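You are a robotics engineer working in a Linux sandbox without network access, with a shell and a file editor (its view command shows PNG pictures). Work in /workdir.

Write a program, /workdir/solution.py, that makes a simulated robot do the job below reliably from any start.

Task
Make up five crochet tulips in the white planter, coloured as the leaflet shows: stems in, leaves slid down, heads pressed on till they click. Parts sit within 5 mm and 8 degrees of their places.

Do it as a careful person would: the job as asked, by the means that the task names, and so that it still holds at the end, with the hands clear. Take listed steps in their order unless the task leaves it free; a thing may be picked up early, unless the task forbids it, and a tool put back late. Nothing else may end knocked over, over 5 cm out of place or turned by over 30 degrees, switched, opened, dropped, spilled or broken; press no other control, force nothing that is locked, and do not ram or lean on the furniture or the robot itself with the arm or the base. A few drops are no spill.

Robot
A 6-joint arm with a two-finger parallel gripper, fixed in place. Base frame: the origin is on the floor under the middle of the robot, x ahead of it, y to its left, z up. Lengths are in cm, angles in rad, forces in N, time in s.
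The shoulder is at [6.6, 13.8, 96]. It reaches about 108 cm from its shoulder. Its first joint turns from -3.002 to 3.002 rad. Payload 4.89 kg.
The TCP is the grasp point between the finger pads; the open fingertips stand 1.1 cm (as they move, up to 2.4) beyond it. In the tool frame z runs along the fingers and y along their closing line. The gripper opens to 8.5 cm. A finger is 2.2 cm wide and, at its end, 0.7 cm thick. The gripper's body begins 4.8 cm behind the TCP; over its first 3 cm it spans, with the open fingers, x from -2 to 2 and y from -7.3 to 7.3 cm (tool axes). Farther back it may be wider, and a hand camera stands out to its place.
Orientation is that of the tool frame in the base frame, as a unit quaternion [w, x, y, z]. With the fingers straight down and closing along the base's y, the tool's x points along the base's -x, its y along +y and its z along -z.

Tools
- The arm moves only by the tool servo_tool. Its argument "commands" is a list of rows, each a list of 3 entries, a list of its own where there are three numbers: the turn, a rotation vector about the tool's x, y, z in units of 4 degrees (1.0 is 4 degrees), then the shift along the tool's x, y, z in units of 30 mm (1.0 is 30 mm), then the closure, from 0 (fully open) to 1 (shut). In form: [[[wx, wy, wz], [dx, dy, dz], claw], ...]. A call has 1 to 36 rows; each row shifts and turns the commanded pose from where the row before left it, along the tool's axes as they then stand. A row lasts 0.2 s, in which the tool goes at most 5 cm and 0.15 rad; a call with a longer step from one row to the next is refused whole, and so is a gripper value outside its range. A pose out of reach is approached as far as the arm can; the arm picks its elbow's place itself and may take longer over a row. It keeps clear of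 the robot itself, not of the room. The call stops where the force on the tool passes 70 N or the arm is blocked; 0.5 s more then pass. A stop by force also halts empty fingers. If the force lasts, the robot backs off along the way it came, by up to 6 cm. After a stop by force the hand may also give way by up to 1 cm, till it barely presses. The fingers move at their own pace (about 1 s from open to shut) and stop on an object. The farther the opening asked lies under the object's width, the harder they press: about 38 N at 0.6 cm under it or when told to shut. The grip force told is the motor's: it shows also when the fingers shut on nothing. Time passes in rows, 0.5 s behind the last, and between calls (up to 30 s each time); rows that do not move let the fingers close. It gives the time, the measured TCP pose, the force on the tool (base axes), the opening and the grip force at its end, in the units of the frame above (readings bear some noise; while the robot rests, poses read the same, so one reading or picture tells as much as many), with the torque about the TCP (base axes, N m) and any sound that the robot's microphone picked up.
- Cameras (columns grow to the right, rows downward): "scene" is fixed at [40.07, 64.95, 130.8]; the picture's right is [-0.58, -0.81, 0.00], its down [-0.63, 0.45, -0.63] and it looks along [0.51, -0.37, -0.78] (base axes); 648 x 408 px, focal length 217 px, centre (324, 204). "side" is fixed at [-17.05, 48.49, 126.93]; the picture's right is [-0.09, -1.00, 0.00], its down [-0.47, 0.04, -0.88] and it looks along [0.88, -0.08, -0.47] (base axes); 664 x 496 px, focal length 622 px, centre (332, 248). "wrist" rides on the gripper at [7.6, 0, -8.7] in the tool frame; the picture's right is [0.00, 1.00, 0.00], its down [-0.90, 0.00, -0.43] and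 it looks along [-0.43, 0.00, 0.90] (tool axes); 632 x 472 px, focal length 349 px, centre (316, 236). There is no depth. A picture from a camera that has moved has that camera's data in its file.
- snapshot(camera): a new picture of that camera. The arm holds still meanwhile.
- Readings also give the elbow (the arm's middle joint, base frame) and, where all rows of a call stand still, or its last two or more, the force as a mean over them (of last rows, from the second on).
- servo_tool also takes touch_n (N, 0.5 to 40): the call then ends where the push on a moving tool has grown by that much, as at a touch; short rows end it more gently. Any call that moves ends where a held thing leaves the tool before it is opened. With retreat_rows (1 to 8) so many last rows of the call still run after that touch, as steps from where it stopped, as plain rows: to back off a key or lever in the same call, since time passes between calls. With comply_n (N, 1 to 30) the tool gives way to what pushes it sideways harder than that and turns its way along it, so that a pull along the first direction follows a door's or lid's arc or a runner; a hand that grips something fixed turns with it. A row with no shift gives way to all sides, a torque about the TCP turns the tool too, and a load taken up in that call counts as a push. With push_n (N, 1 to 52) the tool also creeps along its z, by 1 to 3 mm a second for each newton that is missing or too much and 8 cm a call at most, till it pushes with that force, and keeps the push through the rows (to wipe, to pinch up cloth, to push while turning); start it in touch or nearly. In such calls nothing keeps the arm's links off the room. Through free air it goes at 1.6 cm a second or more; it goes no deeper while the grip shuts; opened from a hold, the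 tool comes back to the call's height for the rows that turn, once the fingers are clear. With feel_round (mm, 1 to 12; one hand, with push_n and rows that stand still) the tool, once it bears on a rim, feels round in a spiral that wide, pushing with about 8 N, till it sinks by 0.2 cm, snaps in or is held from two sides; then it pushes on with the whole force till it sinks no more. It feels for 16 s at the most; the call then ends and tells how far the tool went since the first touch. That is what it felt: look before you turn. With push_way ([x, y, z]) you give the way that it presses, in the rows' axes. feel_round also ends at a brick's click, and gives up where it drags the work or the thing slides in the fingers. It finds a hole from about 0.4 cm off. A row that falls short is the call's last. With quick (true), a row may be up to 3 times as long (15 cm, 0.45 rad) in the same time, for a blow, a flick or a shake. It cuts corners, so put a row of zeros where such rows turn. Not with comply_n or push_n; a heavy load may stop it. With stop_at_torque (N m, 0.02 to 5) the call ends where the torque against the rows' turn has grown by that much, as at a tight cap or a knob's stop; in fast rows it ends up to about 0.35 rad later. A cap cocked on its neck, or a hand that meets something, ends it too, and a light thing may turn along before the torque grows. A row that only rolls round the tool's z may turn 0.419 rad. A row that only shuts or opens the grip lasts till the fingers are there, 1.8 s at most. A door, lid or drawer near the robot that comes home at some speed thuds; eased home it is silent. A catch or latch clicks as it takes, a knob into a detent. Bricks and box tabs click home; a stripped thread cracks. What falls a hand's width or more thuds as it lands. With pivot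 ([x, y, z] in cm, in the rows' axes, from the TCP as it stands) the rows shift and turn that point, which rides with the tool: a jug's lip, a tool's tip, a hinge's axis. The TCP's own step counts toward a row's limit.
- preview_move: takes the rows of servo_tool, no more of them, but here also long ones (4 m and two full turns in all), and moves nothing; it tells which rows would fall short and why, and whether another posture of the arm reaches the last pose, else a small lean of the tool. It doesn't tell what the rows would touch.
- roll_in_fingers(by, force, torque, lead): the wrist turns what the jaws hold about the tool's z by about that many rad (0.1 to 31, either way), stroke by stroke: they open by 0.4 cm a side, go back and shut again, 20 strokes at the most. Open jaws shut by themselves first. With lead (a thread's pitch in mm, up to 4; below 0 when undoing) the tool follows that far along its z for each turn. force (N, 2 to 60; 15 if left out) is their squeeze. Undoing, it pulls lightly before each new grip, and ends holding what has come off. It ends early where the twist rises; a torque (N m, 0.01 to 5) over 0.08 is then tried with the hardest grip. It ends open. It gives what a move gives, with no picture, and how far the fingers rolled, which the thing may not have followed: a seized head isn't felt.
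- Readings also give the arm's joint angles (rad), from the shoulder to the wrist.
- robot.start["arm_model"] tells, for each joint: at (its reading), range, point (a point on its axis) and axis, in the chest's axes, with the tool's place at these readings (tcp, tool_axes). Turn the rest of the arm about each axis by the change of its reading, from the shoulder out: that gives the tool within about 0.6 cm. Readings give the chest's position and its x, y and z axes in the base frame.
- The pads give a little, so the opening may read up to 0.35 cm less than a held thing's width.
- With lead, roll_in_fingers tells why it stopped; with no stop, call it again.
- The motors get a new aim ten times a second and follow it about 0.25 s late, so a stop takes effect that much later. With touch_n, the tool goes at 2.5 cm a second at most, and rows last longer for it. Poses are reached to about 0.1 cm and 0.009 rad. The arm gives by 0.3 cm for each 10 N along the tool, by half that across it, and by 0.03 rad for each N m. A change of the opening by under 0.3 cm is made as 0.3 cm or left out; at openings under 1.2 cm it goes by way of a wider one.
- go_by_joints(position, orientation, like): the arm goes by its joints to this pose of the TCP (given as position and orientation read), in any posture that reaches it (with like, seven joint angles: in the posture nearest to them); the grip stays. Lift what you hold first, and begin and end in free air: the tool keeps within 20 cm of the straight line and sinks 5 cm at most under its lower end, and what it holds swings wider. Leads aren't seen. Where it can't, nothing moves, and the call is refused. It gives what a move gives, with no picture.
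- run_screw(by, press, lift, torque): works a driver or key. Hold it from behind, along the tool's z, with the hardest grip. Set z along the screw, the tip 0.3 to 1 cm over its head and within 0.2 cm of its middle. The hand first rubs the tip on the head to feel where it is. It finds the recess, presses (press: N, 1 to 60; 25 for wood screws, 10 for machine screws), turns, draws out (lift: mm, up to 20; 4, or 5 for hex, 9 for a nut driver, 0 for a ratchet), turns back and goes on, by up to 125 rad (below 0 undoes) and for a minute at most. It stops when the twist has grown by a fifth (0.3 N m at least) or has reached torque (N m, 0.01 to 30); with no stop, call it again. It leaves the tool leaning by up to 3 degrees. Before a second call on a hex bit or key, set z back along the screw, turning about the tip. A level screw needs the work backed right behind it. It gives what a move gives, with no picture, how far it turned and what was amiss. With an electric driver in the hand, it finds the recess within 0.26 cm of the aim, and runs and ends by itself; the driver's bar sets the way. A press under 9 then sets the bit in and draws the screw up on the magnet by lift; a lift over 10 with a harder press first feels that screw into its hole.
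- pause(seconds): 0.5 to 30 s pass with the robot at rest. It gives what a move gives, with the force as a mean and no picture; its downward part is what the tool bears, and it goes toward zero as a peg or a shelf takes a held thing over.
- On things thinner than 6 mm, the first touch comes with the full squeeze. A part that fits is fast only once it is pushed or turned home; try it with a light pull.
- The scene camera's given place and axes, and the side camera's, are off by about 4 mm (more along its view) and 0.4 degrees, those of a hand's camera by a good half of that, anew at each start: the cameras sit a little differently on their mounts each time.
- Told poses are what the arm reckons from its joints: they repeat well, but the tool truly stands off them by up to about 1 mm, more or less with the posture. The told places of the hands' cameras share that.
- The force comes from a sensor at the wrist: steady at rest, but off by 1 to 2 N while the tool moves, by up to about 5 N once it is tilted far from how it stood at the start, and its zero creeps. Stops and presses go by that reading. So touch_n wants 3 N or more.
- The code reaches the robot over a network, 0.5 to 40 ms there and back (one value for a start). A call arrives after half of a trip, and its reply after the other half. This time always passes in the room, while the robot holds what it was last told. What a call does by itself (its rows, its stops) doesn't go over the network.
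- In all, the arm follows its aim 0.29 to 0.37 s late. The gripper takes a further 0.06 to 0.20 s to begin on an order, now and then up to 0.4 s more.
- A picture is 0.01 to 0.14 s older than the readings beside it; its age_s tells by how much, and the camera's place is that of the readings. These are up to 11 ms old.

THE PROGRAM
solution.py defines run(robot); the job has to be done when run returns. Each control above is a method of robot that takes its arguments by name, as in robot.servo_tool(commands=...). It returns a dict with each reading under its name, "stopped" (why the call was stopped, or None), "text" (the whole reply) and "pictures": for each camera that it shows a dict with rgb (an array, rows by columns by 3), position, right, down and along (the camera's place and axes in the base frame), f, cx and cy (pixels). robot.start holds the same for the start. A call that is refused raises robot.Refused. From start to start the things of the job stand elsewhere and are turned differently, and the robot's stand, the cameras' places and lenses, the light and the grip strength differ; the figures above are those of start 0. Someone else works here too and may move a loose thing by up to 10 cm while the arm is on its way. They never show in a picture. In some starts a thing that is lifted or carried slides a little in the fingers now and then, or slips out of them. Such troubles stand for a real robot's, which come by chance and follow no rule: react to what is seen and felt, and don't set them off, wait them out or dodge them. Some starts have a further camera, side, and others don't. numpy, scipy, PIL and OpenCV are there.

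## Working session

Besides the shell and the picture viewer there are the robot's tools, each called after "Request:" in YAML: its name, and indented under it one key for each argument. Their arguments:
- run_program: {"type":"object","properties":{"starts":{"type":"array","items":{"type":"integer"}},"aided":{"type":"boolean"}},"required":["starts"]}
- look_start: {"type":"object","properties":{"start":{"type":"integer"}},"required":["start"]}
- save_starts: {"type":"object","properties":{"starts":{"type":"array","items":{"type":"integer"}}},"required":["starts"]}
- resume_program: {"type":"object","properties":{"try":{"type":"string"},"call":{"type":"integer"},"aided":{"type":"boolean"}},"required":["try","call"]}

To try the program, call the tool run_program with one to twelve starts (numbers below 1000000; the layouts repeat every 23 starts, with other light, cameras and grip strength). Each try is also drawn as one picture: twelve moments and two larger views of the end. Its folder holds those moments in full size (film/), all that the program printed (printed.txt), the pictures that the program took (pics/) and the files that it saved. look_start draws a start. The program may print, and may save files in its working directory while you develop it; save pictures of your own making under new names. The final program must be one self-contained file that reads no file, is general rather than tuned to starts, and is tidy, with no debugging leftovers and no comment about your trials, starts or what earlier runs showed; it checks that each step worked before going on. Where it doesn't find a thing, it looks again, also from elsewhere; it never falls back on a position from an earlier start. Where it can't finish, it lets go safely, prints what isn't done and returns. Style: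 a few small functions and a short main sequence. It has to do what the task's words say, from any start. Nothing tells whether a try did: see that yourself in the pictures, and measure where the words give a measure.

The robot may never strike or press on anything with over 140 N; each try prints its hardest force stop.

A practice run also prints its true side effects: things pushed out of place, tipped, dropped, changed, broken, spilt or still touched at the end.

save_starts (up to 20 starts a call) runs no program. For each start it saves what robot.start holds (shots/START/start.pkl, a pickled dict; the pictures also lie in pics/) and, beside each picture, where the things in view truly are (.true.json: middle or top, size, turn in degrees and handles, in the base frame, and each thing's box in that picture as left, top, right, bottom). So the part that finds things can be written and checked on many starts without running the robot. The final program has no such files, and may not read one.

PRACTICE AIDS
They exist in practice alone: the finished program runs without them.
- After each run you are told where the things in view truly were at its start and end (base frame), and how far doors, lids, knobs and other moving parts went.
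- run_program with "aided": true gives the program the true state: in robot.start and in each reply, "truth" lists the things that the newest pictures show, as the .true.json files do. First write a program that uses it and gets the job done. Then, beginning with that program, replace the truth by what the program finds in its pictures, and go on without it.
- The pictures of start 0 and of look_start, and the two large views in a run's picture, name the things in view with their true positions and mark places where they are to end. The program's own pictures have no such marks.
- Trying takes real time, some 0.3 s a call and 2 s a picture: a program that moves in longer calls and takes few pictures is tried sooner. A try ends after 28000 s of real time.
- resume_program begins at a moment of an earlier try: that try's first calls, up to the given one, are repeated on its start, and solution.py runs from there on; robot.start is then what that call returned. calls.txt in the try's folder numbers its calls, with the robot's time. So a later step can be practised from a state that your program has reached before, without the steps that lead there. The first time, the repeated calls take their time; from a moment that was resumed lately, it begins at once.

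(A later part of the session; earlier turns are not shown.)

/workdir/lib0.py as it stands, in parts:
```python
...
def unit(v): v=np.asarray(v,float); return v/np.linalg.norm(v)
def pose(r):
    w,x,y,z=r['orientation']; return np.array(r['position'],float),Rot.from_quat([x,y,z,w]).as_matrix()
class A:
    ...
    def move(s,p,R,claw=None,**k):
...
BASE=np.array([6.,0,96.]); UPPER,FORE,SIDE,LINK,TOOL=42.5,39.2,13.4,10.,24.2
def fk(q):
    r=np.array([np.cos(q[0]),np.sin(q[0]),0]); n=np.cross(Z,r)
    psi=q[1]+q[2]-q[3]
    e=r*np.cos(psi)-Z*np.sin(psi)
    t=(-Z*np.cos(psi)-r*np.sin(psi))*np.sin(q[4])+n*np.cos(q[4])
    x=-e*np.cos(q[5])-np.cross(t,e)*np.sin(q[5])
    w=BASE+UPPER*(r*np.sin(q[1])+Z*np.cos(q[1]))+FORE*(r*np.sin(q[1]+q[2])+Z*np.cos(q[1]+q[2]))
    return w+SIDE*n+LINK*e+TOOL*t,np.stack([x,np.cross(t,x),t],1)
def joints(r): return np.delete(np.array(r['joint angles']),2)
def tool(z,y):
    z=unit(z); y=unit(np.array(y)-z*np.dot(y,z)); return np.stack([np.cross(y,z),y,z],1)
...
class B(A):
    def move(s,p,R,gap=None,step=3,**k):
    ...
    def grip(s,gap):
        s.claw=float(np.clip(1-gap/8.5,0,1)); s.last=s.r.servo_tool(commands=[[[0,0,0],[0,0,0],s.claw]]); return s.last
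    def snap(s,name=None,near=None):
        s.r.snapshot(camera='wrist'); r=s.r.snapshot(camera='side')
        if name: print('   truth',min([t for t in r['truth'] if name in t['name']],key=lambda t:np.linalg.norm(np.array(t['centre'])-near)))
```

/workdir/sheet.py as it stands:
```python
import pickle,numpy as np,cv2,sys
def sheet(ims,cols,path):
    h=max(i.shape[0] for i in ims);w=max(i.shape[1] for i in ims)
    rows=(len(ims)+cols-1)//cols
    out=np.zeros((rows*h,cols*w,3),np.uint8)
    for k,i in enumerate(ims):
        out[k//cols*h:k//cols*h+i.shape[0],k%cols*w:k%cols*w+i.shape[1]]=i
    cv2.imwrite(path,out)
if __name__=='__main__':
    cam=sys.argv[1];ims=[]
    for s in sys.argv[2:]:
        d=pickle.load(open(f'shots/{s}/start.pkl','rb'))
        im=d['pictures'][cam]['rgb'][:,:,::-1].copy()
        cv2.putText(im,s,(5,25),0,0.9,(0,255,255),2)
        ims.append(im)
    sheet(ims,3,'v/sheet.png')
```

Request:
run_program:
  starts: [0]
  aided: true

```text
start 0: the program ran to its end; ended at 44 s after 48 calls; force stops 0; side effects: none; picture: runs/007_start0/film.png
truly, at the start (base frame, cm): white planter middle [67.2, 45.3, 76.7], turned -45.0 degrees; tulip stem middle [47.3, 61.4, 81.5], turned -135.0 degrees; leaf pair middle [72.3, 49.5, 78.1], turned -50.0 degrees; tulip stem middle [51.0, 57.7, 81.5], turned -135.0 degrees; leaf pair middle [60.0, 32.1, 79.5], turned -178.0 degrees; tulip stem middle [51.0, 65.1, 81.5], turned -135.0 degrees; leaf pair middle [80.9, 33.8, 78.1], turned -128.0 degrees; tulip stem middle [54.7, 61.4, 81.5], turned -135.0 degrees; leaf pair middle [83.4, 26.9, 78.1], turned -31.0 degrees; tulip stem middle [56.5, 66.9, 81.5], turned -135.0 degrees; leaf pair middle [80.8, 21.7, 78.1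], turned 131.0 degrees; pink tulip head middle [36.7, 60.5, 75.8], turned 78.0 degrees; yellow tulip head middle [55.9, 48.1, 75.8], turned 13.0 degrees; red tulip head middle [45.3, 68.7, 75.8], turned 129.0 degrees; yellow tulip head middle [37.8, 49.9, 75.8], turned -100.0 degrees; pink tulip head middle [43.6, 43.1, 75.8], turned 62.0 degrees
truly, at the end (base frame, cm): white planter middle [67.2, 45.3, 76.7], turned -45.0 degrees; tulip stem middle [47.3, 61.4, 81.5], turned -135.0 degrees; leaf pair middle [72.3, 49.5, 78.1], turned -50.0 degrees; tulip stem middle [59.8, 52.6, 82.7], turned -135.0 degrees; leaf pair middle [59.9, 52.6, 83.3], turned -136.0 degrees; tulip stem middle [51.0, 65.1, 81.5], turned -135.0 degrees; leaf pair middle [80.9, 33.8, 78.1], turned -128.0 degrees; tulip stem middle [54.7, 61.4, 81.5], turned -135.0 degrees; leaf pair middle [83.4, 26.9, 78.1], turned -31.0 degrees; tulip stem middle [56.5, 66.9, 81.5], turned -135.0 degrees; leaf pair middle [80.8, 21.7, 78.1], turned 131.0 degrees; pink tulip head middle [36.7, 60.5, 75.8], turned 78.0 degrees; yellow tulip head middle [55.9, 48.1, 75.8], turned 13.0 degrees; red tulip head middle [45.3, 68.7, 75.8], turned 129.0 degrees; yellow tulip head middle [37.8, 49.9, 75.8], turned -100.0 degrees; pink tulip head middle [43.6, 43.1, 75.8], turned 62.0 degrees
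, 0.01] gap 0.79 37.6 stopped in row 14: the force on the tool changed by as much as was asked; the commanded pose now lies on the row's line, as far along as the tool got {'stopped in row 14': "the force on the tool changed by as much as was asked; the commanded pose now lies on the row's line, as far along as the tool got"}
   truth {'name': 'tulip stem', 'centre': [59.9, 52.3, 86.3], 'size': [0.8, 0.8, 14.2], 'yaw': -135.0, 'tilt': 0, 'foot_top_z': [79.2, 93.4]}
in 18.4 [59.79, 52.65, 89.15] F [-0.2, -0.3, 0.6] M [0.1, -0.07, 0.01] gap 0.79 38.0 stopped in row 20: the force on the tool changed by as much as was asked; the commanded pose now lies on the row's line, as far along as the tool got {'stopped in row 20': "the force on the tool changed by as much as was asked; the commanded pose now lies on the row's line, as far along as the tool got"}
   truth {'name': 'tulip stem', 'centre': [59.7, 52.6, 82.7], 'size': [0.8, 0.8, 14.2], 'yaw': -135.0, 'tilt': 0, 'foot_top_z': [75.6, 89.8]}
open 19.7 [59.79, 52.64, 89.16] F [0.0, -0.5, 0.1] M [0.08, 0.0, 0.01] gap 2.55 0.1 None {'mean force': [-0.1, -0.44, 0.32]}
   truth {'name': 'tulip stem', 'centre': [59.7, 52.6, 82.7], 'size': [0.8, 0.8, 14.2], 'yaw': -135.0, 'tilt': 0, 'foot_top_z': [75.6, 89.8]}
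leaf 27.1 [57.23, 32.03, 81.64] F [-1.1, 0.4, 0.2] M [-0.06, -0.12, -0.03] gap 0.15 30.3 None {'mean force': [-1.06, 0.23, 0.08]}
   truth {'name': 'leaf pair', 'centre': [60.0, 32.2, 79.6], 'size': [7.2, 2.3, 8.3], 'yaw': -176.0, 'tilt': 1, 'foot_top_z': [75.4, 83.7]}
   truth {'name': 'leaf pair', 'centre': [59.9, 32.3, 97.5], 'size': [7.2, 2.3, 8.3], 'yaw': -176.0, 'tilt': 1, 'foot_top_z': [93.3, 101.7]}
   truth {'name': 'leaf pair', 'centre': [59.7, 52.7, 94.8], 'size': [7.2, 2.3, 8.3], 'yaw': -133.0, 'tilt': 1, 'foot_top_z': [90.6, 99.0]}
slide 36.7 [57.91, 50.74, 91.0] F [0.2, -0.7, 0.0] M [0.12, 0.05, 0.03] gap 0.15 31.1 None {}
   truth {'name': 'leaf pair', 'centre': [59.8, 52.7, 88.9], 'size': [7.2, 2.3, 8.3], 'yaw': -133.0, 'tilt': 1, 'foot_top_z': [84.7, 93.1]}
open 38.0 [57.91, 50.73, 91.01] F [0.1, -0.7, -0.1] M [0.12, 0.03, 0.01] gap 2.2 0.0 None {'mean force': [-0.03, -0.75, 0.09]}
   truth {'name': 'leaf pair', 'centre': [59.9, 52.6, 83.3], 'size': [7.2, 2.3, 8.3], 'yaw': -136.0, 'tilt': 0, 'foot_top_z': [79.2, 87.5]}
   truth {'name': 'leaf pair', 'centre': [59.9, 52.6, 83.3], 'size': [7.2, 2.3, 8.3], 'yaw': -136.0, 'tilt': 0, 'foot_top_z': [79.2, 87.5]}
[-0.88294759  0.46947156 -0.        ]
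```

```bash
cd /workdir && head -4 runs/007_start0/printed.txt | cut -c1-200; python3 -c "
import cv2,glob
from sheet import sheet
w=sorted(glob.glob('runs/007_start0/pics/*wrist.png'))[1:];s=sorted(glob.glob('runs/007_start0/pics/*side.png'))[1:]
sheet([cv2.imread(w[i]) for i in (1,5,6,8)]+[cv2.resize(cv2.imread(s[i])[100:336,130:446],None,fx=2,fy=2) for i in (9,10)],3,'v/sheet.png')"
```

```text
grip 7.1 [51.04, 57.75, 87.97] F [0.2, 0.2, 0.4] M [-0.02, 0.03, 0.01] gap 0.79 37.9 None {'mean force': [0.14, 0.02, 0.5]}
lift 8.4 [51.04, 57.67, 96.06] F [0.1, 0.3, -0.3] M [-0.04, 0.04, -0.01] gap 0.79 38.1 None {}
   truth {'name': 'tulip stem', 'centre': [60.0, 52.3, 89.4], 'size': [0.8, 0.8, 14.2], 'yaw': -135.0, 'tilt': 0, 'foot_top_z': [82.3, 96.5]}
off 13.1 [60.03, 52.41, 92.76] F [-0.3, -0.3, 0.7] M [0.07, -0.06, 0.01] gap 0.79 37.6 stopped in row 14: the force on the tool changed by as much as was asked; the commanded pose now lies on the row'
```

View /workdir/v/sheet.png

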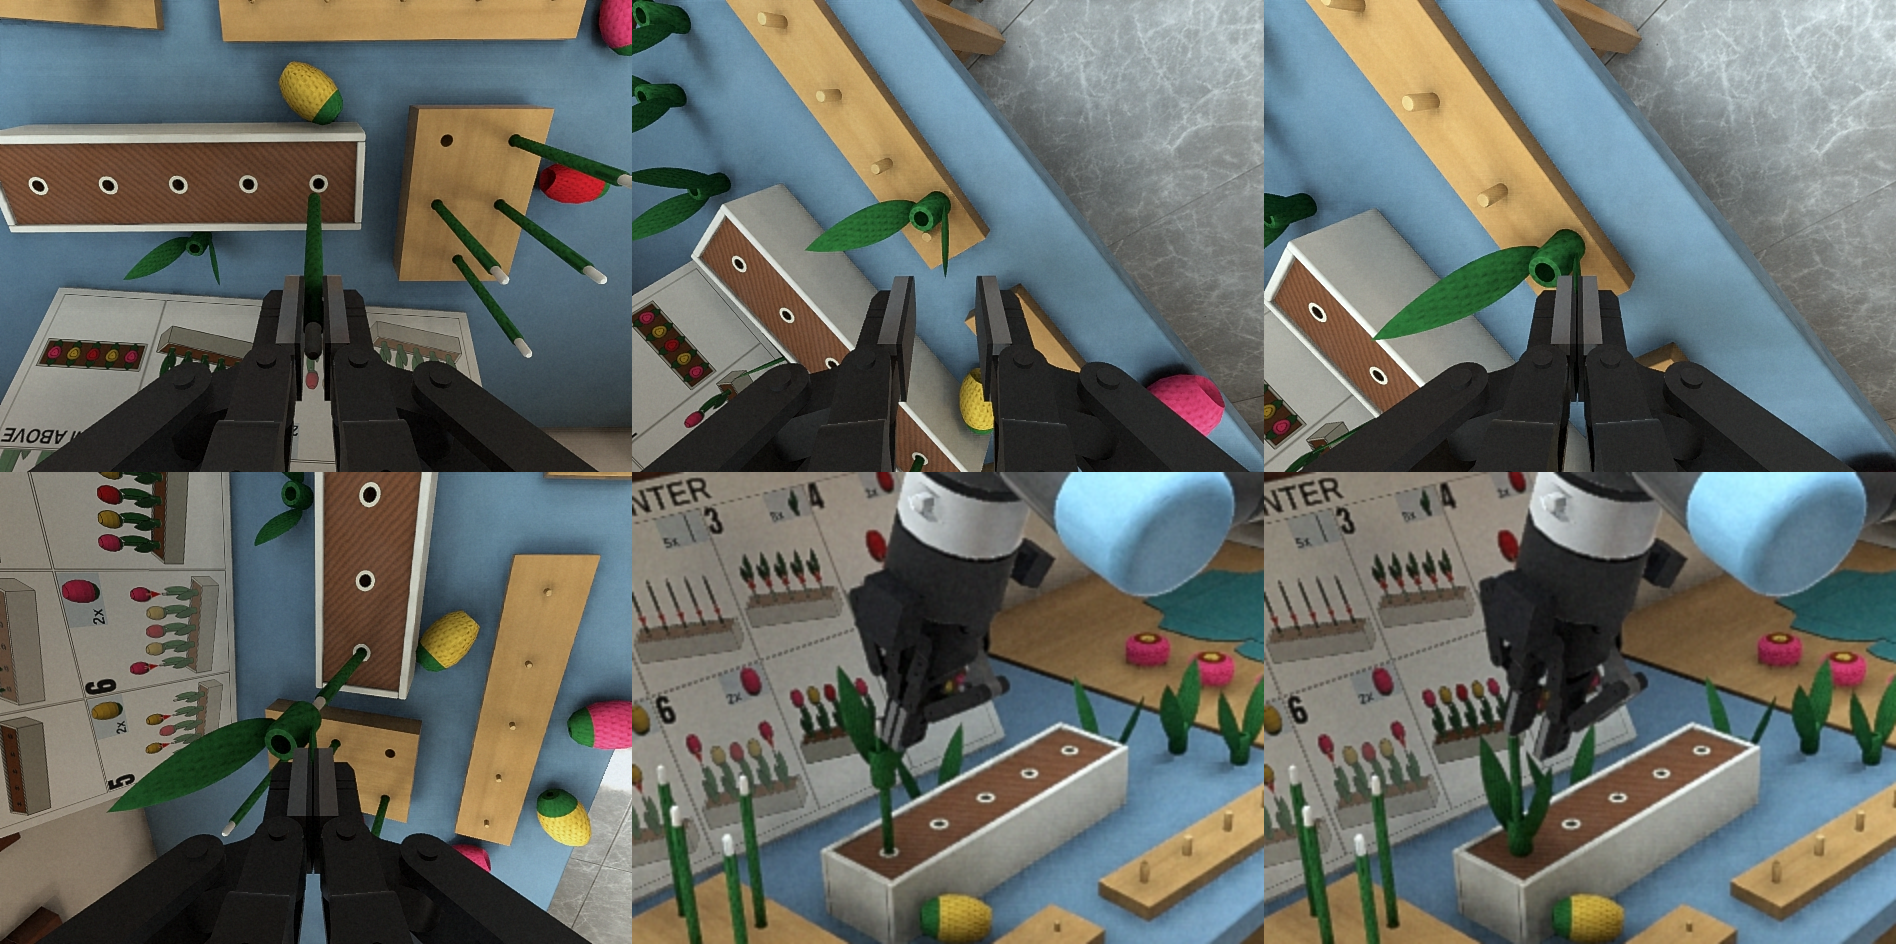

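```bash
cd /workdir && cat >> lib0.py <<'E'
def ik(p,R):
    t=R[:,2]; w=p-TOOL*t-BASE
    q1=np.arctan2(w[1],w[0])-np.arcsin(SIDE/np.hypot(w[0],w[1]))
    r=np.array([np.cos(q1),np.sin(q1),0]); n=np.cross(Z,r)
    q5=np.arccos(t@n); e=unit(np.cross(t,n)); psi=np.arctan2(-e[2],e@r)
    w=w-LINK*e; a,h=w@r,w[2]
    c=(a*a+h*h-UPPER**2-FORE**2)/(2*UPPER*FORE); q3=np.arccos(c)
    q2=np.arctan2(a,h)-np.arctan2(FORE*np.sin(q3),UPPER+FORE*c)
    q6=np.arctan2(-R[:,0]@np.cross(t,e),-R[:,0]@e)
    return np.array([q1,q2,q3,q2+q3-psi,q5,q6])
def jmove(s,p,R):
    q0=joints(s.last); q1=ik(p,R); print('   q',np.round(q1,2))
    n=int(np.ceil(max(np.abs(q1-q0).max()/0.1,np.linalg.norm(p-pose(s.last)[0])/2.5,Rot.from_matrix(pose(s.last)[1].T@R).magnitude()/0.08)))
    p0,R0=pose(s.last); rows=[]
    for k in range(1,n+1):
        p1,R1=fk(q0+(q1-q0)*k/n)
        rows.append([list(Rot.from_matrix(R0.T@R1).as_rotvec()/np.radians(4)),list(R0.T@(p1-p0)/3),s.claw]); p0,R0=p1,R1
    for i in range(0,n,36): s.last=s.r.servo_tool(commands=rows[i:i+36])
    show('   j',s.last)
B.jmove=jmove
def show(t,r): print(t,r['clock'],r['position'],'F',r['wrist_force'],'M',r['moment'],'gap',r['finger_gap'],r['grasp_force'],(r['stopped'] or '')[:70],{k:v for k,v in r.items() if k not in ('stopped','text','clock','position','orientation','wrist_force','moment','finger_gap','grasp_force','joint angles','elbow',"joints allow a turn about the tool's z of",'chest position','chest axes','pictures','truth','arm_model') and not k.startswith('stopped in')})
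E
cat lib0.py > solution.py; cat >> solution.py <<'E'
def run(robot):
    a=B(robot); a.claw=1-5.2/8.5
    c=np.array([67.17,45.25,79.3]); u=unit([1,-1,0]); v=unit([1,1,0]); z=Z
    H=c-10.4*u
    P=np.array([43.6,43.1,75.8]); d=np.array([np.cos(np.radians(62)),np.sin(np.radians(62)),0])
    f=np.radians(60); t=d*np.cos(f)-z*np.sin(f); R=tool(t,np.cross(z,d))
    if R[:,0]@d>0: R=tool(t,-np.cross(z,d))
    p=P-t*1.6
    a.jmove(p-t*12,R); a.move(p-t*6,R); a.snap(); a.move(p,R); show('grip',a.grip(0)); a.snap('head',P)
    a.move(p+z*20,R); a.snap('head',P+z*20)
    w=unit(v+0.5*u); t=-z*np.cos(f)+w*np.sin(f); R=tool(t,np.cross(z,w))
    if R[2,0]<0: R=tool(t,-np.cross(z,w))
    T=np.array([59.8,52.62,89.8+2.45])-t*1.6
    a.jmove(T+z*6,R); a.move(T+z*1,R); a.snap('head',T)
    show('touch',a.move(T-z*2,R,step=0.2,touch_n=4)); a.snap('head',T)
    for n in (8,15,25,35):
        p=pose(a.last)[0]
        show('push %d'%n,a.move(p-z*2,R,step=0.1,touch_n=n)); a.snap('head',T)
E
```

```text
(no output)
```

Request:
resume_program:
  try: "007_start0"
  call: 46
  aided: true

```text
start 0: the program ran to its end; ended at 76 s after 30 calls; force stops 0; side effects: tu bud4 is still touched; picture: runs/008_start0/film.png
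truly, at the start (base frame, cm): white planter middle [67.2, 45.3, 76.7], turned -45.0 degrees; tulip stem middle [47.3, 61.4, 81.5], turned -135.0 degrees; leaf pair middle [72.3, 49.5, 78.1], turned -50.0 degrees; tulip stem middle [51.0, 57.7, 81.5], turned -135.0 degrees; leaf pair middle [60.0, 32.1, 79.5], turned -178.0 degrees; tulip stem middle [51.0, 65.1, 81.5], turned -135.0 degrees; leaf pair middle [80.9, 33.8, 78.1], turned -128.0 degrees; tulip stem middle [54.7, 61.4, 81.5], turned -135.0 degrees; leaf pair middle [83.4, 26.9, 78.1], turned -31.0 degrees; tulip stem middle [56.5, 66.9, 81.5], turned -135.0 degrees; leaf pair middle [80.8, 21.7, 78.1], turned 131.0 degrees; pink tulip head middle [36.7, 60.5, 75.8], turned 78.0 degrees; yellow tulip head middle [55.9, 48.1, 75.8], turned 13.0 degrees; red tulip head middle [45.3, 68.7, 75.8], turned 129.0 degrees; yellow tulip head middle [37.8, 49.9, 75.8], turned -100.0 degrees; pink tulip head middle [43.6, 43.1, 75.8], turned 62.0 degrees
truly, at the end (base frame, cm): white planter middle [67.2, 45.3, 76.7], turned -45.0 degrees; tulip stem middle [47.3, 61.4, 81.5], turned -135.0 degrees; leaf pair middle [72.3, 49.5, 78.1], turned -50.0 degrees; tulip stem middle [59.7, 52.7, 82.7], turned -136.0 degrees; leaf pair middle [59.8, 52.6, 83.3], turned -136.0 degrees; tulip stem middle [51.0, 65.1, 81.5], turned -135.0 degrees; leaf pair middle [80.9, 33.8, 78.1], turned -128.0 degrees; tulip stem middle [54.7, 61.4, 81.5], turned -135.0 degrees; leaf pair middle [83.4, 26.9, 78.1], turned -31.0 degrees; tulip stem middle [56.5, 66.9, 81.5], turned -135.0 degrees; leaf pair middle [80.8, 21.7, 78.1], turned 131.0 degrees; pink tulip head middle [36.7, 60.5, 75.8], turned 78.0 degrees; yellow tulip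 head middle [55.9, 48.1, 75.8], turned 13.0 degrees; red tulip head middle [45.3, 68.7, 75.8], turned 129.0 degrees; yellow tulip head middle [37.8, 49.9, 75.8], turned -100.0 degrees; pink tulip head middle [59.6, 52.6, 91.0], turned -162.0 degrees
   q [ 0.39  0.17  2.43  3.01  1.25 -0.62]
   j 46.8 [40.4, 37.02, 87.59] F [1.1, -0.9, -0.1] M [0.14, 0.18, 0.07] gap 5.19 0.1  {}
grip 50.6 [43.24, 42.36, 77.2] F [0.3, -1.0, 1.0] M [0.1, 0.12, 0.04] gap 3.56 38.1  {'mean force': [0.46, -1.24, 0.71]}
   truth {'name': 'pink tulip head', 'centre': [43.6, 43.1, 75.8], 'size': [3.6, 3.6, 4.9], 'yaw': -27.0, 'tilt': 90, 'foot_top_z': [74.0, 77.6]}
   truth {'name': 'pink tulip head', 'centre': [43.6, 43.1, 95.8], 'size': [3.6, 3.6, 4.9], 'yaw': -43.0, 'tilt': 90, 'foot_top_z': [94.0, 97.6]}
   q [ 0.71  0.57  1.84  3.42  1.9  -2.94]
   j 60.0 [58.58, 52.16, 99.02] F [-1.2, -0.7, -1.2] M [0.07, -0.14, -0.03] gap 3.56 37.6  {}
   truth {'name': 'pink tulip head', 'centre': [59.8, 52.7, 93.1], 'size': [3.6, 3.6, 4.9], 'yaw': -162.0, 'tilt': 0, 'foot_top_z': [90.7, 95.6]}
touch 64.2 [58.51, 52.15, 92.01] F [-0.3, -0.9, -1.2] M [-0.04, -0.14, -0.05] gap 3.56 37.7 stopped in row 13: the force on the tool changed by as much as was ask {'heard': 'snap'}
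   truth {'name': 'pink tulip head', 'centre': [59.8, 52.6, 91.1], 'size': [3.6, 3.6, 4.9], 'yaw': -162.0, 'tilt': 0, 'foot_top_z': [88.7, 93.6]}
push 8 66.1 [58.46, 52.17, 91.95] F [0.5, -1.0, -0.1] M [0.01, -0.3, -0.06] gap 3.56 37.8 stopped in row 7: the force on the tool changed by as much as was aske {}
   truth {'name': 'pink tulip head', 'centre': [59.8, 52.6, 91.1], 'size': [3.6, 3.6, 4.9], 'yaw': -162.0, 'tilt': 0, 'foot_top_z': [88.6, 93.5]}
push 15 68.5 [58.46, 52.2, 91.95] F [0.6, -1.2, 0.6] M [-0.05, -0.23, -0.05] gap 3.56 37.7 stopped in row 10: the force on the tool changed by as much as was ask {}
   truth {'name': 'pink tulip head', 'centre': [59.8, 52.6, 91.1], 'size': [3.6, 3.6, 4.9], 'yaw': -162.0, 'tilt': 0, 'foot_top_z': [88.6, 93.5]}
push 25 71.9 [58.41, 52.22, 91.94] F [0.2, -1.8, 2.6] M [-0.05, -0.31, -0.04] gap 3.56 38.5 stopped in row 14: the force on the tool changed by as much as was ask {}
   truth {'name': 'pink tulip head', 'centre': [59.7, 52.7, 91.1], 'size': [3.6, 3.6, 4.9], 'yaw': -162.0, 'tilt': 0, 'foot_top_z': [88.6, 93.5]}
push 35 76.5 [58.31, 52.2, 91.89] F [-1.5, -1.5, 3.3] M [-0.1, -0.18, -0.12] gap 3.56 38.1 stopped in row 20: the force on the tool changed by as much as was ask {}
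   truth {'name': 'pink tulip head', 'centre': [59.6, 52.6, 91.0], 'size': [3.6, 3.6, 4.9], 'yaw': -162.0, 'tilt': 1, 'foot_top_z': [88.6, 93.5]}
```

```bash
cd /workdir && sed -n '44,66p' runs/008_start0/calls.txt | tr '\n' ';'; cat lib0.py > solution.py; cat >> solution.py <<'E'
def run(robot):
    a=B(robot); a.claw=1
    c=np.array([67.17,45.25,79.3]); u=unit([1,-1,0]); v=unit([1,1,0]); z=Z
    f=np.radians(60)
    w=unit(v+0.5*u); t=-z*np.cos(f)+w*np.sin(f); R=tool(t,np.cross(z,w))
    if R[2,0]<0: R=tool(t,-np.cross(z,w))
    T=np.array([59.8,52.62,89.8+2.45])-t*1.6
    a.last=robot.pause(seconds=0.5)
    for off in (0.6,0.4,0.3,0.22,0.15,0.1):
      for dr in (u,-u,v,-v):
        a.move(T+z*0.6+dr*off,R)
        r=a.move(T-z*2+dr*off,R,step=0.1,touch_n=3); print(off,dr.round(1),np.round(np.array(r['position'])-T,2),r['wrist_force'],r.get('heard'))
        if r.get('heard'): break
        a.move(pose(r)[0]+z*1.0,R)
      else:
        a.snap('head',T); continue
      break
    a.snap('head',T)
    show('up',a.move(pose(a.last)[0]+z*1.5,R,step=0.1,touch_n=6)); a.snap('stem',T-z*9)
E
```

```text
44 39.5 s snapshot;45 40.7 s servo_tool;46 44.2 s servo_tool;47 46.8 s servo_tool;48 48.0 s servo_tool;49 48.0 s snapshot;50 48.1 s snapshot;51 49.1 s servo_tool;52 50.6 s servo_tool;53 50.6 s snapshot;54 50.6 s snapshot;55 52.7 s servo_tool;56 52.7 s snapshot;57 52.7 s snapshot;58 60.0 s servo_tool;59 61.0 s servo_tool;60 61.0 s snapshot;61 61.0 s snapshot;62 64.2 s servo_tool;63 64.2 s snapshot;64 64.2 s snapshot;65 66.1 s servo_tool;66 66.1 s snapshot;
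```

Request:
resume_program:
  try: "008_start0"
  call: 59
  aided: true

```text
start 0: the program ran to its end; ended at 178 s after 90 calls; force stops 0; side effects: tu bud4 is still touched; picture: runs/009_start0/film.png
truly, at the start (base frame, cm): white planter middle [67.2, 45.3, 76.7], turned -45.0 degrees; tulip stem middle [47.3, 61.4, 81.5], turned -135.0 degrees; leaf pair middle [72.3, 49.5, 78.1], turned -50.0 degrees; tulip stem middle [51.0, 57.7, 81.5], turned -135.0 degrees; leaf pair middle [60.0, 32.1, 79.5], turned -178.0 degrees; tulip stem middle [51.0, 65.1, 81.5], turned -135.0 degrees; leaf pair middle [80.9, 33.8, 78.1], turned -128.0 degrees; tulip stem middle [54.7, 61.4, 81.5], turned -135.0 degrees; leaf pair middle [83.4, 26.9, 78.1], turned -31.0 degrees; tulip stem middle [56.5, 66.9, 81.5], turned -135.0 degrees; leaf pair middle [80.8, 21.7, 78.1], turned 131.0 degrees; pink tulip head middle [36.7, 60.5, 75.8], turned 78.0 degrees; yellow tulip head middle [55.9, 48.1, 75.8], turned 13.0 degrees; red tulip head middle [45.3, 68.7, 75.8], turned 129.0 degrees; yellow tulip head middle [37.8, 49.9, 75.8], turned -100.0 degrees; pink tulip head middle [43.6, 43.1, 75.8], turned 62.0 degrees
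truly, at the end (base frame, cm): white planter middle [67.2, 45.3, 76.7], turned -45.0 degrees; tulip stem middle [47.3, 61.4, 81.5], turned -135.0 degrees; leaf pair middle [72.3, 49.5, 78.1], turned -50.0 degrees; tulip stem middle [59.8, 52.6, 82.7], turned -135.0 degrees; leaf pair middle [59.8, 52.6, 83.3], turned -136.0 degrees; tulip stem middle [51.0, 65.1, 81.5], turned -135.0 degrees; leaf pair middle [80.9, 33.8, 78.1], turned -128.0 degrees; tulip stem middle [54.7, 61.4, 81.5], turned -135.0 degrees; leaf pair middle [83.4, 26.9, 78.1], turned -31.0 degrees; tulip stem middle [56.5, 66.9, 81.5], turned -135.0 degrees; leaf pair middle [80.8, 21.7, 78.1], turned 131.0 degrees; pink tulip head middle [36.7, 60.5, 75.8], turned 78.0 degrees; yellow tulip head middle [55.9, 48.1, 75.8], turned 14.0 degrees; red tulip head middle [45.3, 68.7, 75.8], turned 129.0 degrees; yellow tulip head middle [37.8, 49.9, 75.8], turned -100.0 degrees; pink tulip head middle [59.8, 52.6, 93.7], turned -162.0 degrees
p head', 'centre': [59.3, 52.2, 93.2], 'size': [3.6, 3.6, 4.9], 'yaw': -162.0, 'tilt': 1, 'foot_top_z': [90.8, 95.7]}
0.4 [ 0.7 -0.7  0. ] [ 0.29 -0.35  0.07] [-1.0, -0.7, 0.1] None
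0.4 [-0.7  0.7 -0. ] [-0.27  0.25  0.11] [-0.4, -0.6, -0.1] None
0.4 [0.7 0.7 0. ] [0.24 0.33 0.07] [-1.1, -0.7, 0.1] None
0.4 [-0.7 -0.7 -0. ] [-0.26 -0.24  0.09] [-1.2, -0.8, -0.7] None
   truth {'name': 'pink tulip head', 'centre': [59.5, 52.4, 93.2], 'size': [3.6, 3.6, 4.9], 'yaw': -162.0, 'tilt': 0, 'foot_top_z': [90.8, 95.7]}
0.3 [ 0.7 -0.7  0. ] [ 0.25 -0.25  0.07] [-1.4, -0.8, 0.5] None
0.3 [-0.7  0.7 -0. ] [-0.22  0.18  0.07] [-0.6, -0.6, 0.7] None
0.3 [0.7 0.7 0. ] [0.22 0.25 0.09] [-0.9, -0.6, -0.2] None
0.3 [-0.7 -0.7 -0. ] [-0.22 -0.2   0.1 ] [-0.8, -0.9, 0.3] None
   truth {'name': 'pink tulip head', 'centre': [59.6, 52.5, 93.2], 'size': [3.6, 3.6, 4.9], 'yaw': -162.0, 'tilt': 0, 'foot_top_z': [90.8, 95.7]}
0.22 [ 0.7 -0.7  0. ] [ 0.13 -0.16 -1.  ] [-1.4, -0.9, 0.4] None
0.22 [-0.7  0.7 -0. ] [-0.18  0.15  0.08] [-0.9, -0.8, 0.1] None
0.22 [0.7 0.7 0. ] [0.18 0.12 0.08] [-0.9, -0.7, 0.1] None
0.22 [-0.7 -0.7 -0. ] [-0.13 -0.14 -0.98] [-1.1, -0.8, 0.7] None
   truth {'name': 'pink tulip head', 'centre': [59.7, 52.5, 92.2], 'size': [3.6, 3.6, 4.9], 'yaw': -162.0, 'tilt': 0, 'foot_top_z': [89.7, 94.7]}
0.15 [ 0.7 -0.7  0. ] [ 0.13 -0.14 -0.98] [-1.0, -0.5, 0.3] None
0.15 [-0.7  0.7 -0. ] [-0.19  0.1   0.09] [-1.2, -0.5, -0.4] None
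0.15 [0.7 0.7 0. ] [ 0.12  0.08 -0.97] [-1.4, -0.8, -0.2] None
0.15 [-0.7 -0.7 -0. ] [-0.14 -0.13  0.09] [-0.9, -0.6, -0.1] None
   truth {'name': 'pink tulip head', 'centre': [59.7, 52.5, 93.2], 'size': [3.6, 3.6, 4.9], 'yaw': -162.0, 'tilt': 1, 'foot_top_z': [90.8, 95.7]}
0.1 [ 0.7 -0.7  0. ] [ 0.1  -0.02 -0.98] [-1.5, -0.7, 0.3] None
0.1 [-0.7  0.7 -0. ] [ 0.02  0.12 -1.  ] [-1.0, -0.4, 0.8] None
0.1 [0.7 0.7 0. ] [ 0.08  0.05 -0.98] [-1.2, -0.6, 0.1] None
0.1 [-0.7 -0.7 -0. ] [-0.06 -0.08 -0.98] [-1.1, -0.5, -0.1] None
   truth {'name': 'pink tulip head', 'centre': [59.7, 52.5, 92.2], 'size': [3.6, 3.6, 4.9], 'yaw': -162.0, 'tilt': 0, 'foot_top_z': [89.7, 94.6]}
   truth {'name': 'pink tulip head', 'centre': [59.7, 52.5, 92.2], 'size': [3.6, 3.6, 4.9], 'yaw': -162.0, 'tilt': 0, 'foot_top_z': [89.7, 94.7]}
up 178.2 [58.48, 52.13, 94.54] F [-1.3, -0.8, -1.2] M [0.09, -0.13, -0.02] gap 3.56 37.7  {}
   truth {'name': 'tulip stem', 'centre': [59.8, 52.6, 82.7], 'size': [0.8, 0.8, 14.2], 'yaw': -135.0, 'tilt': 0, 'foot_top_z': [75.6, 89.8]}
```

```bash
mkdir -p /workdir/src && cd /workdir && cat > src/a_geo.py <<'E'
"""Makes up five crochet tulips in the white planter: stems in, leaves down, heads clicked on.

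The hand camera finds the parts by fitting their outlines; a small planner picks a grip that
suits both the place where a part lies and the place where it goes. Lengths are in cm.
"""
import itertools

import cv2
import numpy as np
from scipy import ndimage
from scipy.optimize import least_squares
from scipy.spatial.transform import Rotation

X, Y, Z = np.eye(3)
DEG = np.pi / 180


class Trouble(Exception):
    """A step did not go as planned; the state has to be looked at again."""


# ---------------------------------------------------------------- frames (4 x 4 matrices)

def unit(v):
    v = np.asarray(v, float)
    return v / np.maximum(np.linalg.norm(v, axis=-1, keepdims=True), 1e-9)


def shift(v):
    v = np.asarray(v, float)
    T = np.broadcast_to(np.eye(4), v.shape[:-1] + (4, 4)).copy()
    T[..., :3, 3] = v
    return T


def turn(rotvec):
    rotvec = np.asarray(rotvec, float)
    T = shift(np.zeros_like(rotvec))
    T[..., :3, :3] = Rotation.from_rotvec(rotvec.reshape(-1, 3)).as_matrix().reshape(T[..., :3, :3].shape)
    return T


def frame(origin, z, y):
    """The frame at origin with this z axis, its y axis as near to y as can be."""
    z = unit(z)
    x = unit(np.cross(y, z))
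    T = shift(origin + 0 * x)
    T[..., :3, 0], T[..., :3, 1], T[..., :3, 2] = x, np.cross(z, x), z
    return T


def inverse(T):
    return np.linalg.inv(T)


def place(T):
    return T[..., :3, 3]


def axis(T, k=2):
    return T[..., :3, k]


def carry(T, points):
    return points @ np.swapaxes(T[..., :3, :3], -1, -2) + T[..., None, :3, 3]


def rotvec(T):
    return Rotation.from_matrix(T[..., :3, :3]).as_rotvec()


def heading(angle):
    angle = np.asarray(angle, float)
    return np.stack([np.cos(angle), np.sin(angle), 0 * angle], -1)


def between(a, b):
    return np.arccos(np.clip(np.sum(unit(a) * unit(b), -1), -1, 1))


def apart(A, B):
    return np.linalg.norm(place(A) - place(B), axis=-1)


def blend(A, B, fractions):
    """Poses on the straight way from A to B."""
    s = np.asarray(fractions, float)[:, None]
    return shift(s * (place(B) - place(A))) @ A @ turn(s * rotvec(inverse(A) @ B))


def grid(*ranges):
    return np.stack(np.meshgrid(*ranges, indexing="ij"), -1)


# ---------------------------------------------------------------- the arm and the hand

UPPER_ARM, FOREARM, SIDE_STEP, WRIST_LINK, TOOL_LENGTH = 42.5, 39.2, 13.4, 10.0, 24.2
JOINT_LOW = np.array([-2.9, -1.5, 0.22, -1.05, 0.45, -2.99])
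JOINT_HIGH = np.array([2.9, 1.85, 2.72, 4.65, 2.69, 2.99])
FULL_GAP = 8.5
CAMERA = frame(np.array([7.57, 0.03, -8.75]), [-0.4287, 0, 0.9034], [-0.9034, 0, -0.4287])


class Arm:
    """Kinematics of the arm in its elbow-up posture."""

    def __init__(self, start):
        self.shoulder = np.add(start["chest position"], start["arm_model"]["point"][0])

    def links(self, q):
        """Elbow, end of the forearm, the two wrist centres and the tool's pose."""
        out = heading(q[..., 0])
        side = np.cross(Z, out)
        lift, bend, pitch, yaw, roll = (q[..., k, None] for k in range(1, 6))
        tip = lift + bend - pitch
        link = out * np.cos(tip) - Z * np.sin(tip)
        z = (-Z * np.cos(tip) - out * np.sin(tip)) * np.sin(yaw) + side * np.cos(yaw)
        x = -link * np.cos(roll) - np.cross(z, link) * np.sin(roll)
        elbow = self.shoulder + UPPER_ARM * (out * np.sin(lift) + Z * np.cos(lift))
        fore = elbow + FOREARM * (out * np.sin(lift + bend) + Z * np.cos(lift + bend))
        inner = fore + SIDE_STEP * side
        outer = inner + WRIST_LINK * link
        return elbow, fore, inner, outer, frame(outer + TOOL_LENGTH * z, z, np.cross(z, x))

    def pose(self, q):
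        return self.links(q)[-1]

    def joints(self, T):
        """Joint angles for tool poses; not a number where they are out of reach."""
        x, z = axis(T, 0), axis(T)
        w = place(T) - TOOL_LENGTH * z - self.shoulder
        with np.errstate(invalid="ignore"):
            pan = np.arctan2(w[..., 1], w[..., 0]) - np.arcsin(SIDE_STEP / np.hypot(w[..., 0], w[..., 1]))
            out = heading(pan)
            side = np.cross(Z, out)
            link = unit(np.cross(z, side))
            w = w - WRIST_LINK * link
            far, up = np.sum(w * out, -1), w[..., 2]
            bend = np.arccos((far ** 2 + up ** 2 - UPPER_ARM ** 2 - FOREARM ** 2) / (2 * UPPER_ARM * FOREARM))
        lift = np.arctan2(far, up) - np.arctan2(FOREARM * np.sin(bend), UPPER_ARM + FOREARM * np.cos(bend))
        pitch = lift + bend - np.arctan2(-link[..., 2], np.sum(link * out, -1))
        roll = np.arctan2(-np.sum(x * np.cross(z, link), -1), -np.sum(x * link, -1))
        return np.stack([pan, lift, bend, pitch, between(z, side), roll], -1)

    @staticmethod
    def slack(q):
        """How far the nearest joint is from the end of its useful range (below 0: beyond it)."""
        return np.nan_to_num(np.minimum(q - JOINT_LOW, JOINT_HIGH - q).min(-1), nan=-1.0)

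    def balls(self, q):
        """Centres and radii of balls that fill the forearm and the wrist."""
        elbow, fore, inner, outer, T = self.links(q)
        s = np.linspace(0, 1, 4)[:, None]
        ends = ((fore + 0.45 * (elbow - fore), fore), (fore, inner + 0.2 * (inner - fore)),
                (inner, outer), (outer - 2 * axis(T), outer + 7 * axis(T)))
        centres = np.concatenate([a[..., None, :] + s * (b - a)[..., None, :] for a, b in ends], -2)
        return centres, np.repeat([4.8, 4.6, 4.4, 4.3], 4)


def knuckle(gap):
    """Where the finger's inner link meets the finger: y and z in the tool's frame."""
    y = gap / 2 + 0.75
    return np.array([0, y, -7.75 + np.sqrt(5.73 ** 2 - (y - 1.3) ** 2)])


def fingertip(gap):
    return knuckle(gap)[2] + 4.45


def solid(T, half, radius=0.0):
    """A box with rounded edges; with no width it is a rod, with no size a ball."""
    return T, np.asarray(half, float), radius


def bar(a, b, width, radius):
    a, b = np.asarray(a, float), np.asarray(b, float)
    return solid(frame((a + b) / 2, b - a, np.cross(b - a, X + 1e-3 * Y)), [width, 0, np.linalg.norm(b - a) / 2], radius)


def hand_solids(gap):
    k = knuckle(gap)
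    swing = np.arcsin((k[1] - 1.3) / 5.73)
    outer = k + [0, 2.0, -0.6]
    driver = np.array([0, 3.06, -8.35]) + 3.2 * np.array([0, np.sin(swing + 1.03), np.cos(swing + 1.03)])
    finger = [solid(shift([0, gap / 2 + 0.35, k[2] + 2.57]), [0.8, 0.05, 1.58], 0.3),
              solid(shift([0, gap / 2 + 0.98, k[2] + 2.1]), [0.5, 0.02, 1.45], 0.3),
              bar(k, outer, 0.75, 0.6), bar(k, [0, 1.3, -7.75], 1.35, 0.6), bar(outer, driver, 0.85, 0.65)]
    body = [solid(shift([0, 0, -6.0]), [0.5, 1.0, 0], 1.1), solid(shift([0, 0, -8.6]), [0, 2.3, 0], 2.2),
            solid(shift([0, 0, -12.2]), [1.7, 1.7, 0], 2.0), solid(shift([0, 0, -15.5]), [0, 0, 1.0], 3.9),
            solid(shift([-4.45, 0, -10.35]), [0.3, 0.5, 0.9], 1.1),
            solid(CAMERA @ shift([0, 0, -1.2]), [0.5, 0.5, 0.3], 1.15), bar([7, 0, -10.9], [3.7, 0, -12.3], 0, 1.0)]
    return finger + [(turn(np.pi * Z) @ T, h, r) for T, h, r in finger] + body


def balls_of(solids):
    """Centres and radii of balls that fill these solids."""
    centres, radii = [], []
    for T, half, radius in solids:
        counts = [1 if h < 0.1 else int(np.ceil(2 * h / (1.7 * radius))) + 1 for h in half]
        points = grid(*(np.linspace(-h, h, n) * (n > 1) for h, n in zip(half, counts))).reshape(-1, 3)
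        centres.append(carry(T, points))
        radii.append(np.full(len(points), radius + max(h * (n == 1) for h, n in zip(half, counts))))
    return np.concatenate(centres), np.concatenate(radii)


def corners(T, half, radius):
    return carry(T, grid([-1, 1], [-1, 1], [-1, 1]).reshape(-1, 3) * (half + radius))


def distance(points, body):
    """Signed distance of points from a solid."""
    T, half, radius = body
    d = np.abs((points - place(T)) @ T[:3, :3]) - half
    return np.linalg.norm(np.maximum(d, 0), axis=-1) + np.minimum(d.max(-1), 0) - radius


def blocks_sight(eye, points, body):
    """Whether a solid's box lies between the eye and each point."""
    T, half, radius = body
    start, way = (eye - place(T)) @ T[:3, :3], (points - eye) @ T[:3, :3]
    way = np.where(np.abs(way) < 1e-9, 1e-9, way)
    a, b = (-half - radius - start) / way, (half + radius - start) / way
    enter, leave = np.minimum(a, b).max(-1), np.maximum(a, b).min(-1)
    return (enter < leave) & (enter < 1) & (enter > 0)

E
cat > t1.py <<'E'
exec(open('src/a_geo.py').read())
import pickle
from sheet import sheet
st=pickle.load(open('shots/0/start.pkl','rb')); arm=Arm(st)
q=np.delete(st['joint angles'],2); T=arm.pose(q); print(T.round(2),arm.joints(T),q,len(balls_of(hand_solids(3))[0]))
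o=pickle.load(open('runs/005_start0/grip.pkl','rb')); ims=[]
def tp(r):
    w,x,y,z=r['orientation']; return shift(r['position'])@turn(Rotation.from_quat([x,y,z,w]).as_rotvec())
for r,c,w in [o[0],o[1],o[4]]:
    im=cv2.resize((255*(c['rgb'][:,:,::-1]/255.)**0.55).astype(np.uint8),None,fx=1.5,fy=1.5)
    C,Rr=balls_of(hand_solids(r['finger_gap'])); C=carry(tp(r),C); a,b=arm.balls(np.delete(r['joint angles'],2))
    for p,rad in zip(np.r_[C,a],np.r_[Rr,b]):
        d=p-c['position']; z=d@c['along']
        cv2.circle(im,(int((c['cx']+c['f']*(d@c['right'])/z)*1.5),int((c['cy']+c['f']*(d@c['down'])/z)*1.5)),int(rad*c['f']/z*1.5),(0,255,255),1)
    ims.append(im[:680,210:790])
for r,c,w in [o[0],o[1],o[3]]:
    im=(255*(w['rgb'][:,:,::-1]/255.)**0.55).astype(np.uint8).copy()
    for b in hand_solids(r['finger_gap'])[:10]:
        p=carry(inverse(CAMERA),corners(*b)); uv=p[:,:2]/p[:,2:]*w['f']+[315.5,235.5]
        cv2.polylines(im,[cv2.convexHull(uv.astype(np.int32))],True,(0,255,255))
    ims.append(im[200:,26:606])
sheet(ims,3,'v/sheet.png'); cv2.imwrite('v/sheet.png',cv2.imread('v/sheet.png')[:955])
E
python3 t1.py
```

```text
[[ -1.     0.    -0.    58.19]
 [  0.     1.    -0.    10.95]
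 [  0.    -0.    -1.   101.49]
 [  0.     0.     0.     1.  ]] [-0.047  0.106  1.791  1.897  1.571 -0.045] [-0.047  0.106  1.791  1.897  1.571 -0.045] 273
```

View /workdir/v/sheet.png

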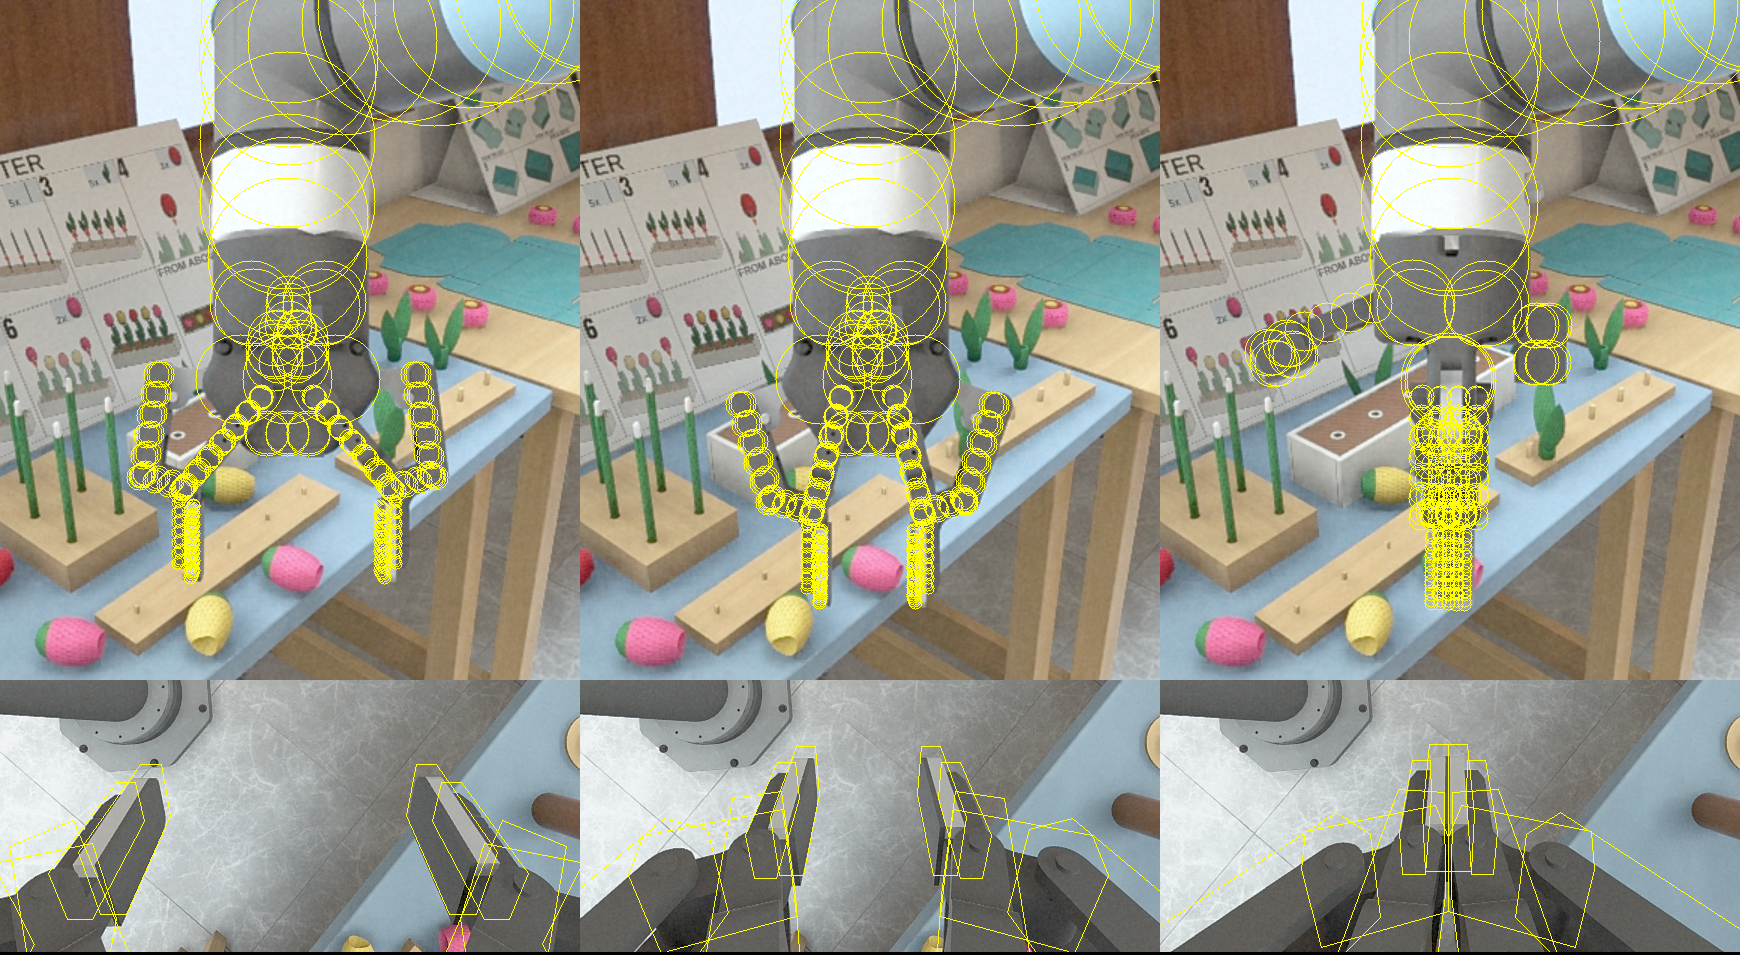

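```bash
cd /workdir && cat > t1.py <<'E'
exec(open('src/a_geo.py').read())
import pickle
from sheet import sheet
np.set_printoptions(precision=3,suppress=True,linewidth=150)
def tp(r):
    w,x,y,z=r['orientation']; return shift(r['position'])@turn(Rotation.from_quat([x,y,z,w]).as_rotvec())
L=[]
for s in range(26):
    st=pickle.load(open(f'shots/{s}/start.pkl','rb')); c=st['pictures']['wrist']
    T=inverse(CAMERA)@inverse(tp(st))@frame(c['position'],c['along'],c['down']); L.append(np.r_[place(T),rotvec(T)])
print(np.mean(L,0),np.std(L,0))
ims=[]
for s in (2,3,7,9,10,12,14,18,21):
    st=pickle.load(open(f'shots/{s}/start.pkl','rb')); ims.append(st['pictures']['scene']['rgb'][:,:,::-1])
sheet(ims,3,'v/sheet.png')
E
python3 t1.py
```

```text
[-0.025 -0.007  0.021 -0.002  0.    -0.   ] [0.03  0.019 0.019 0.001 0.001 0.001]
```

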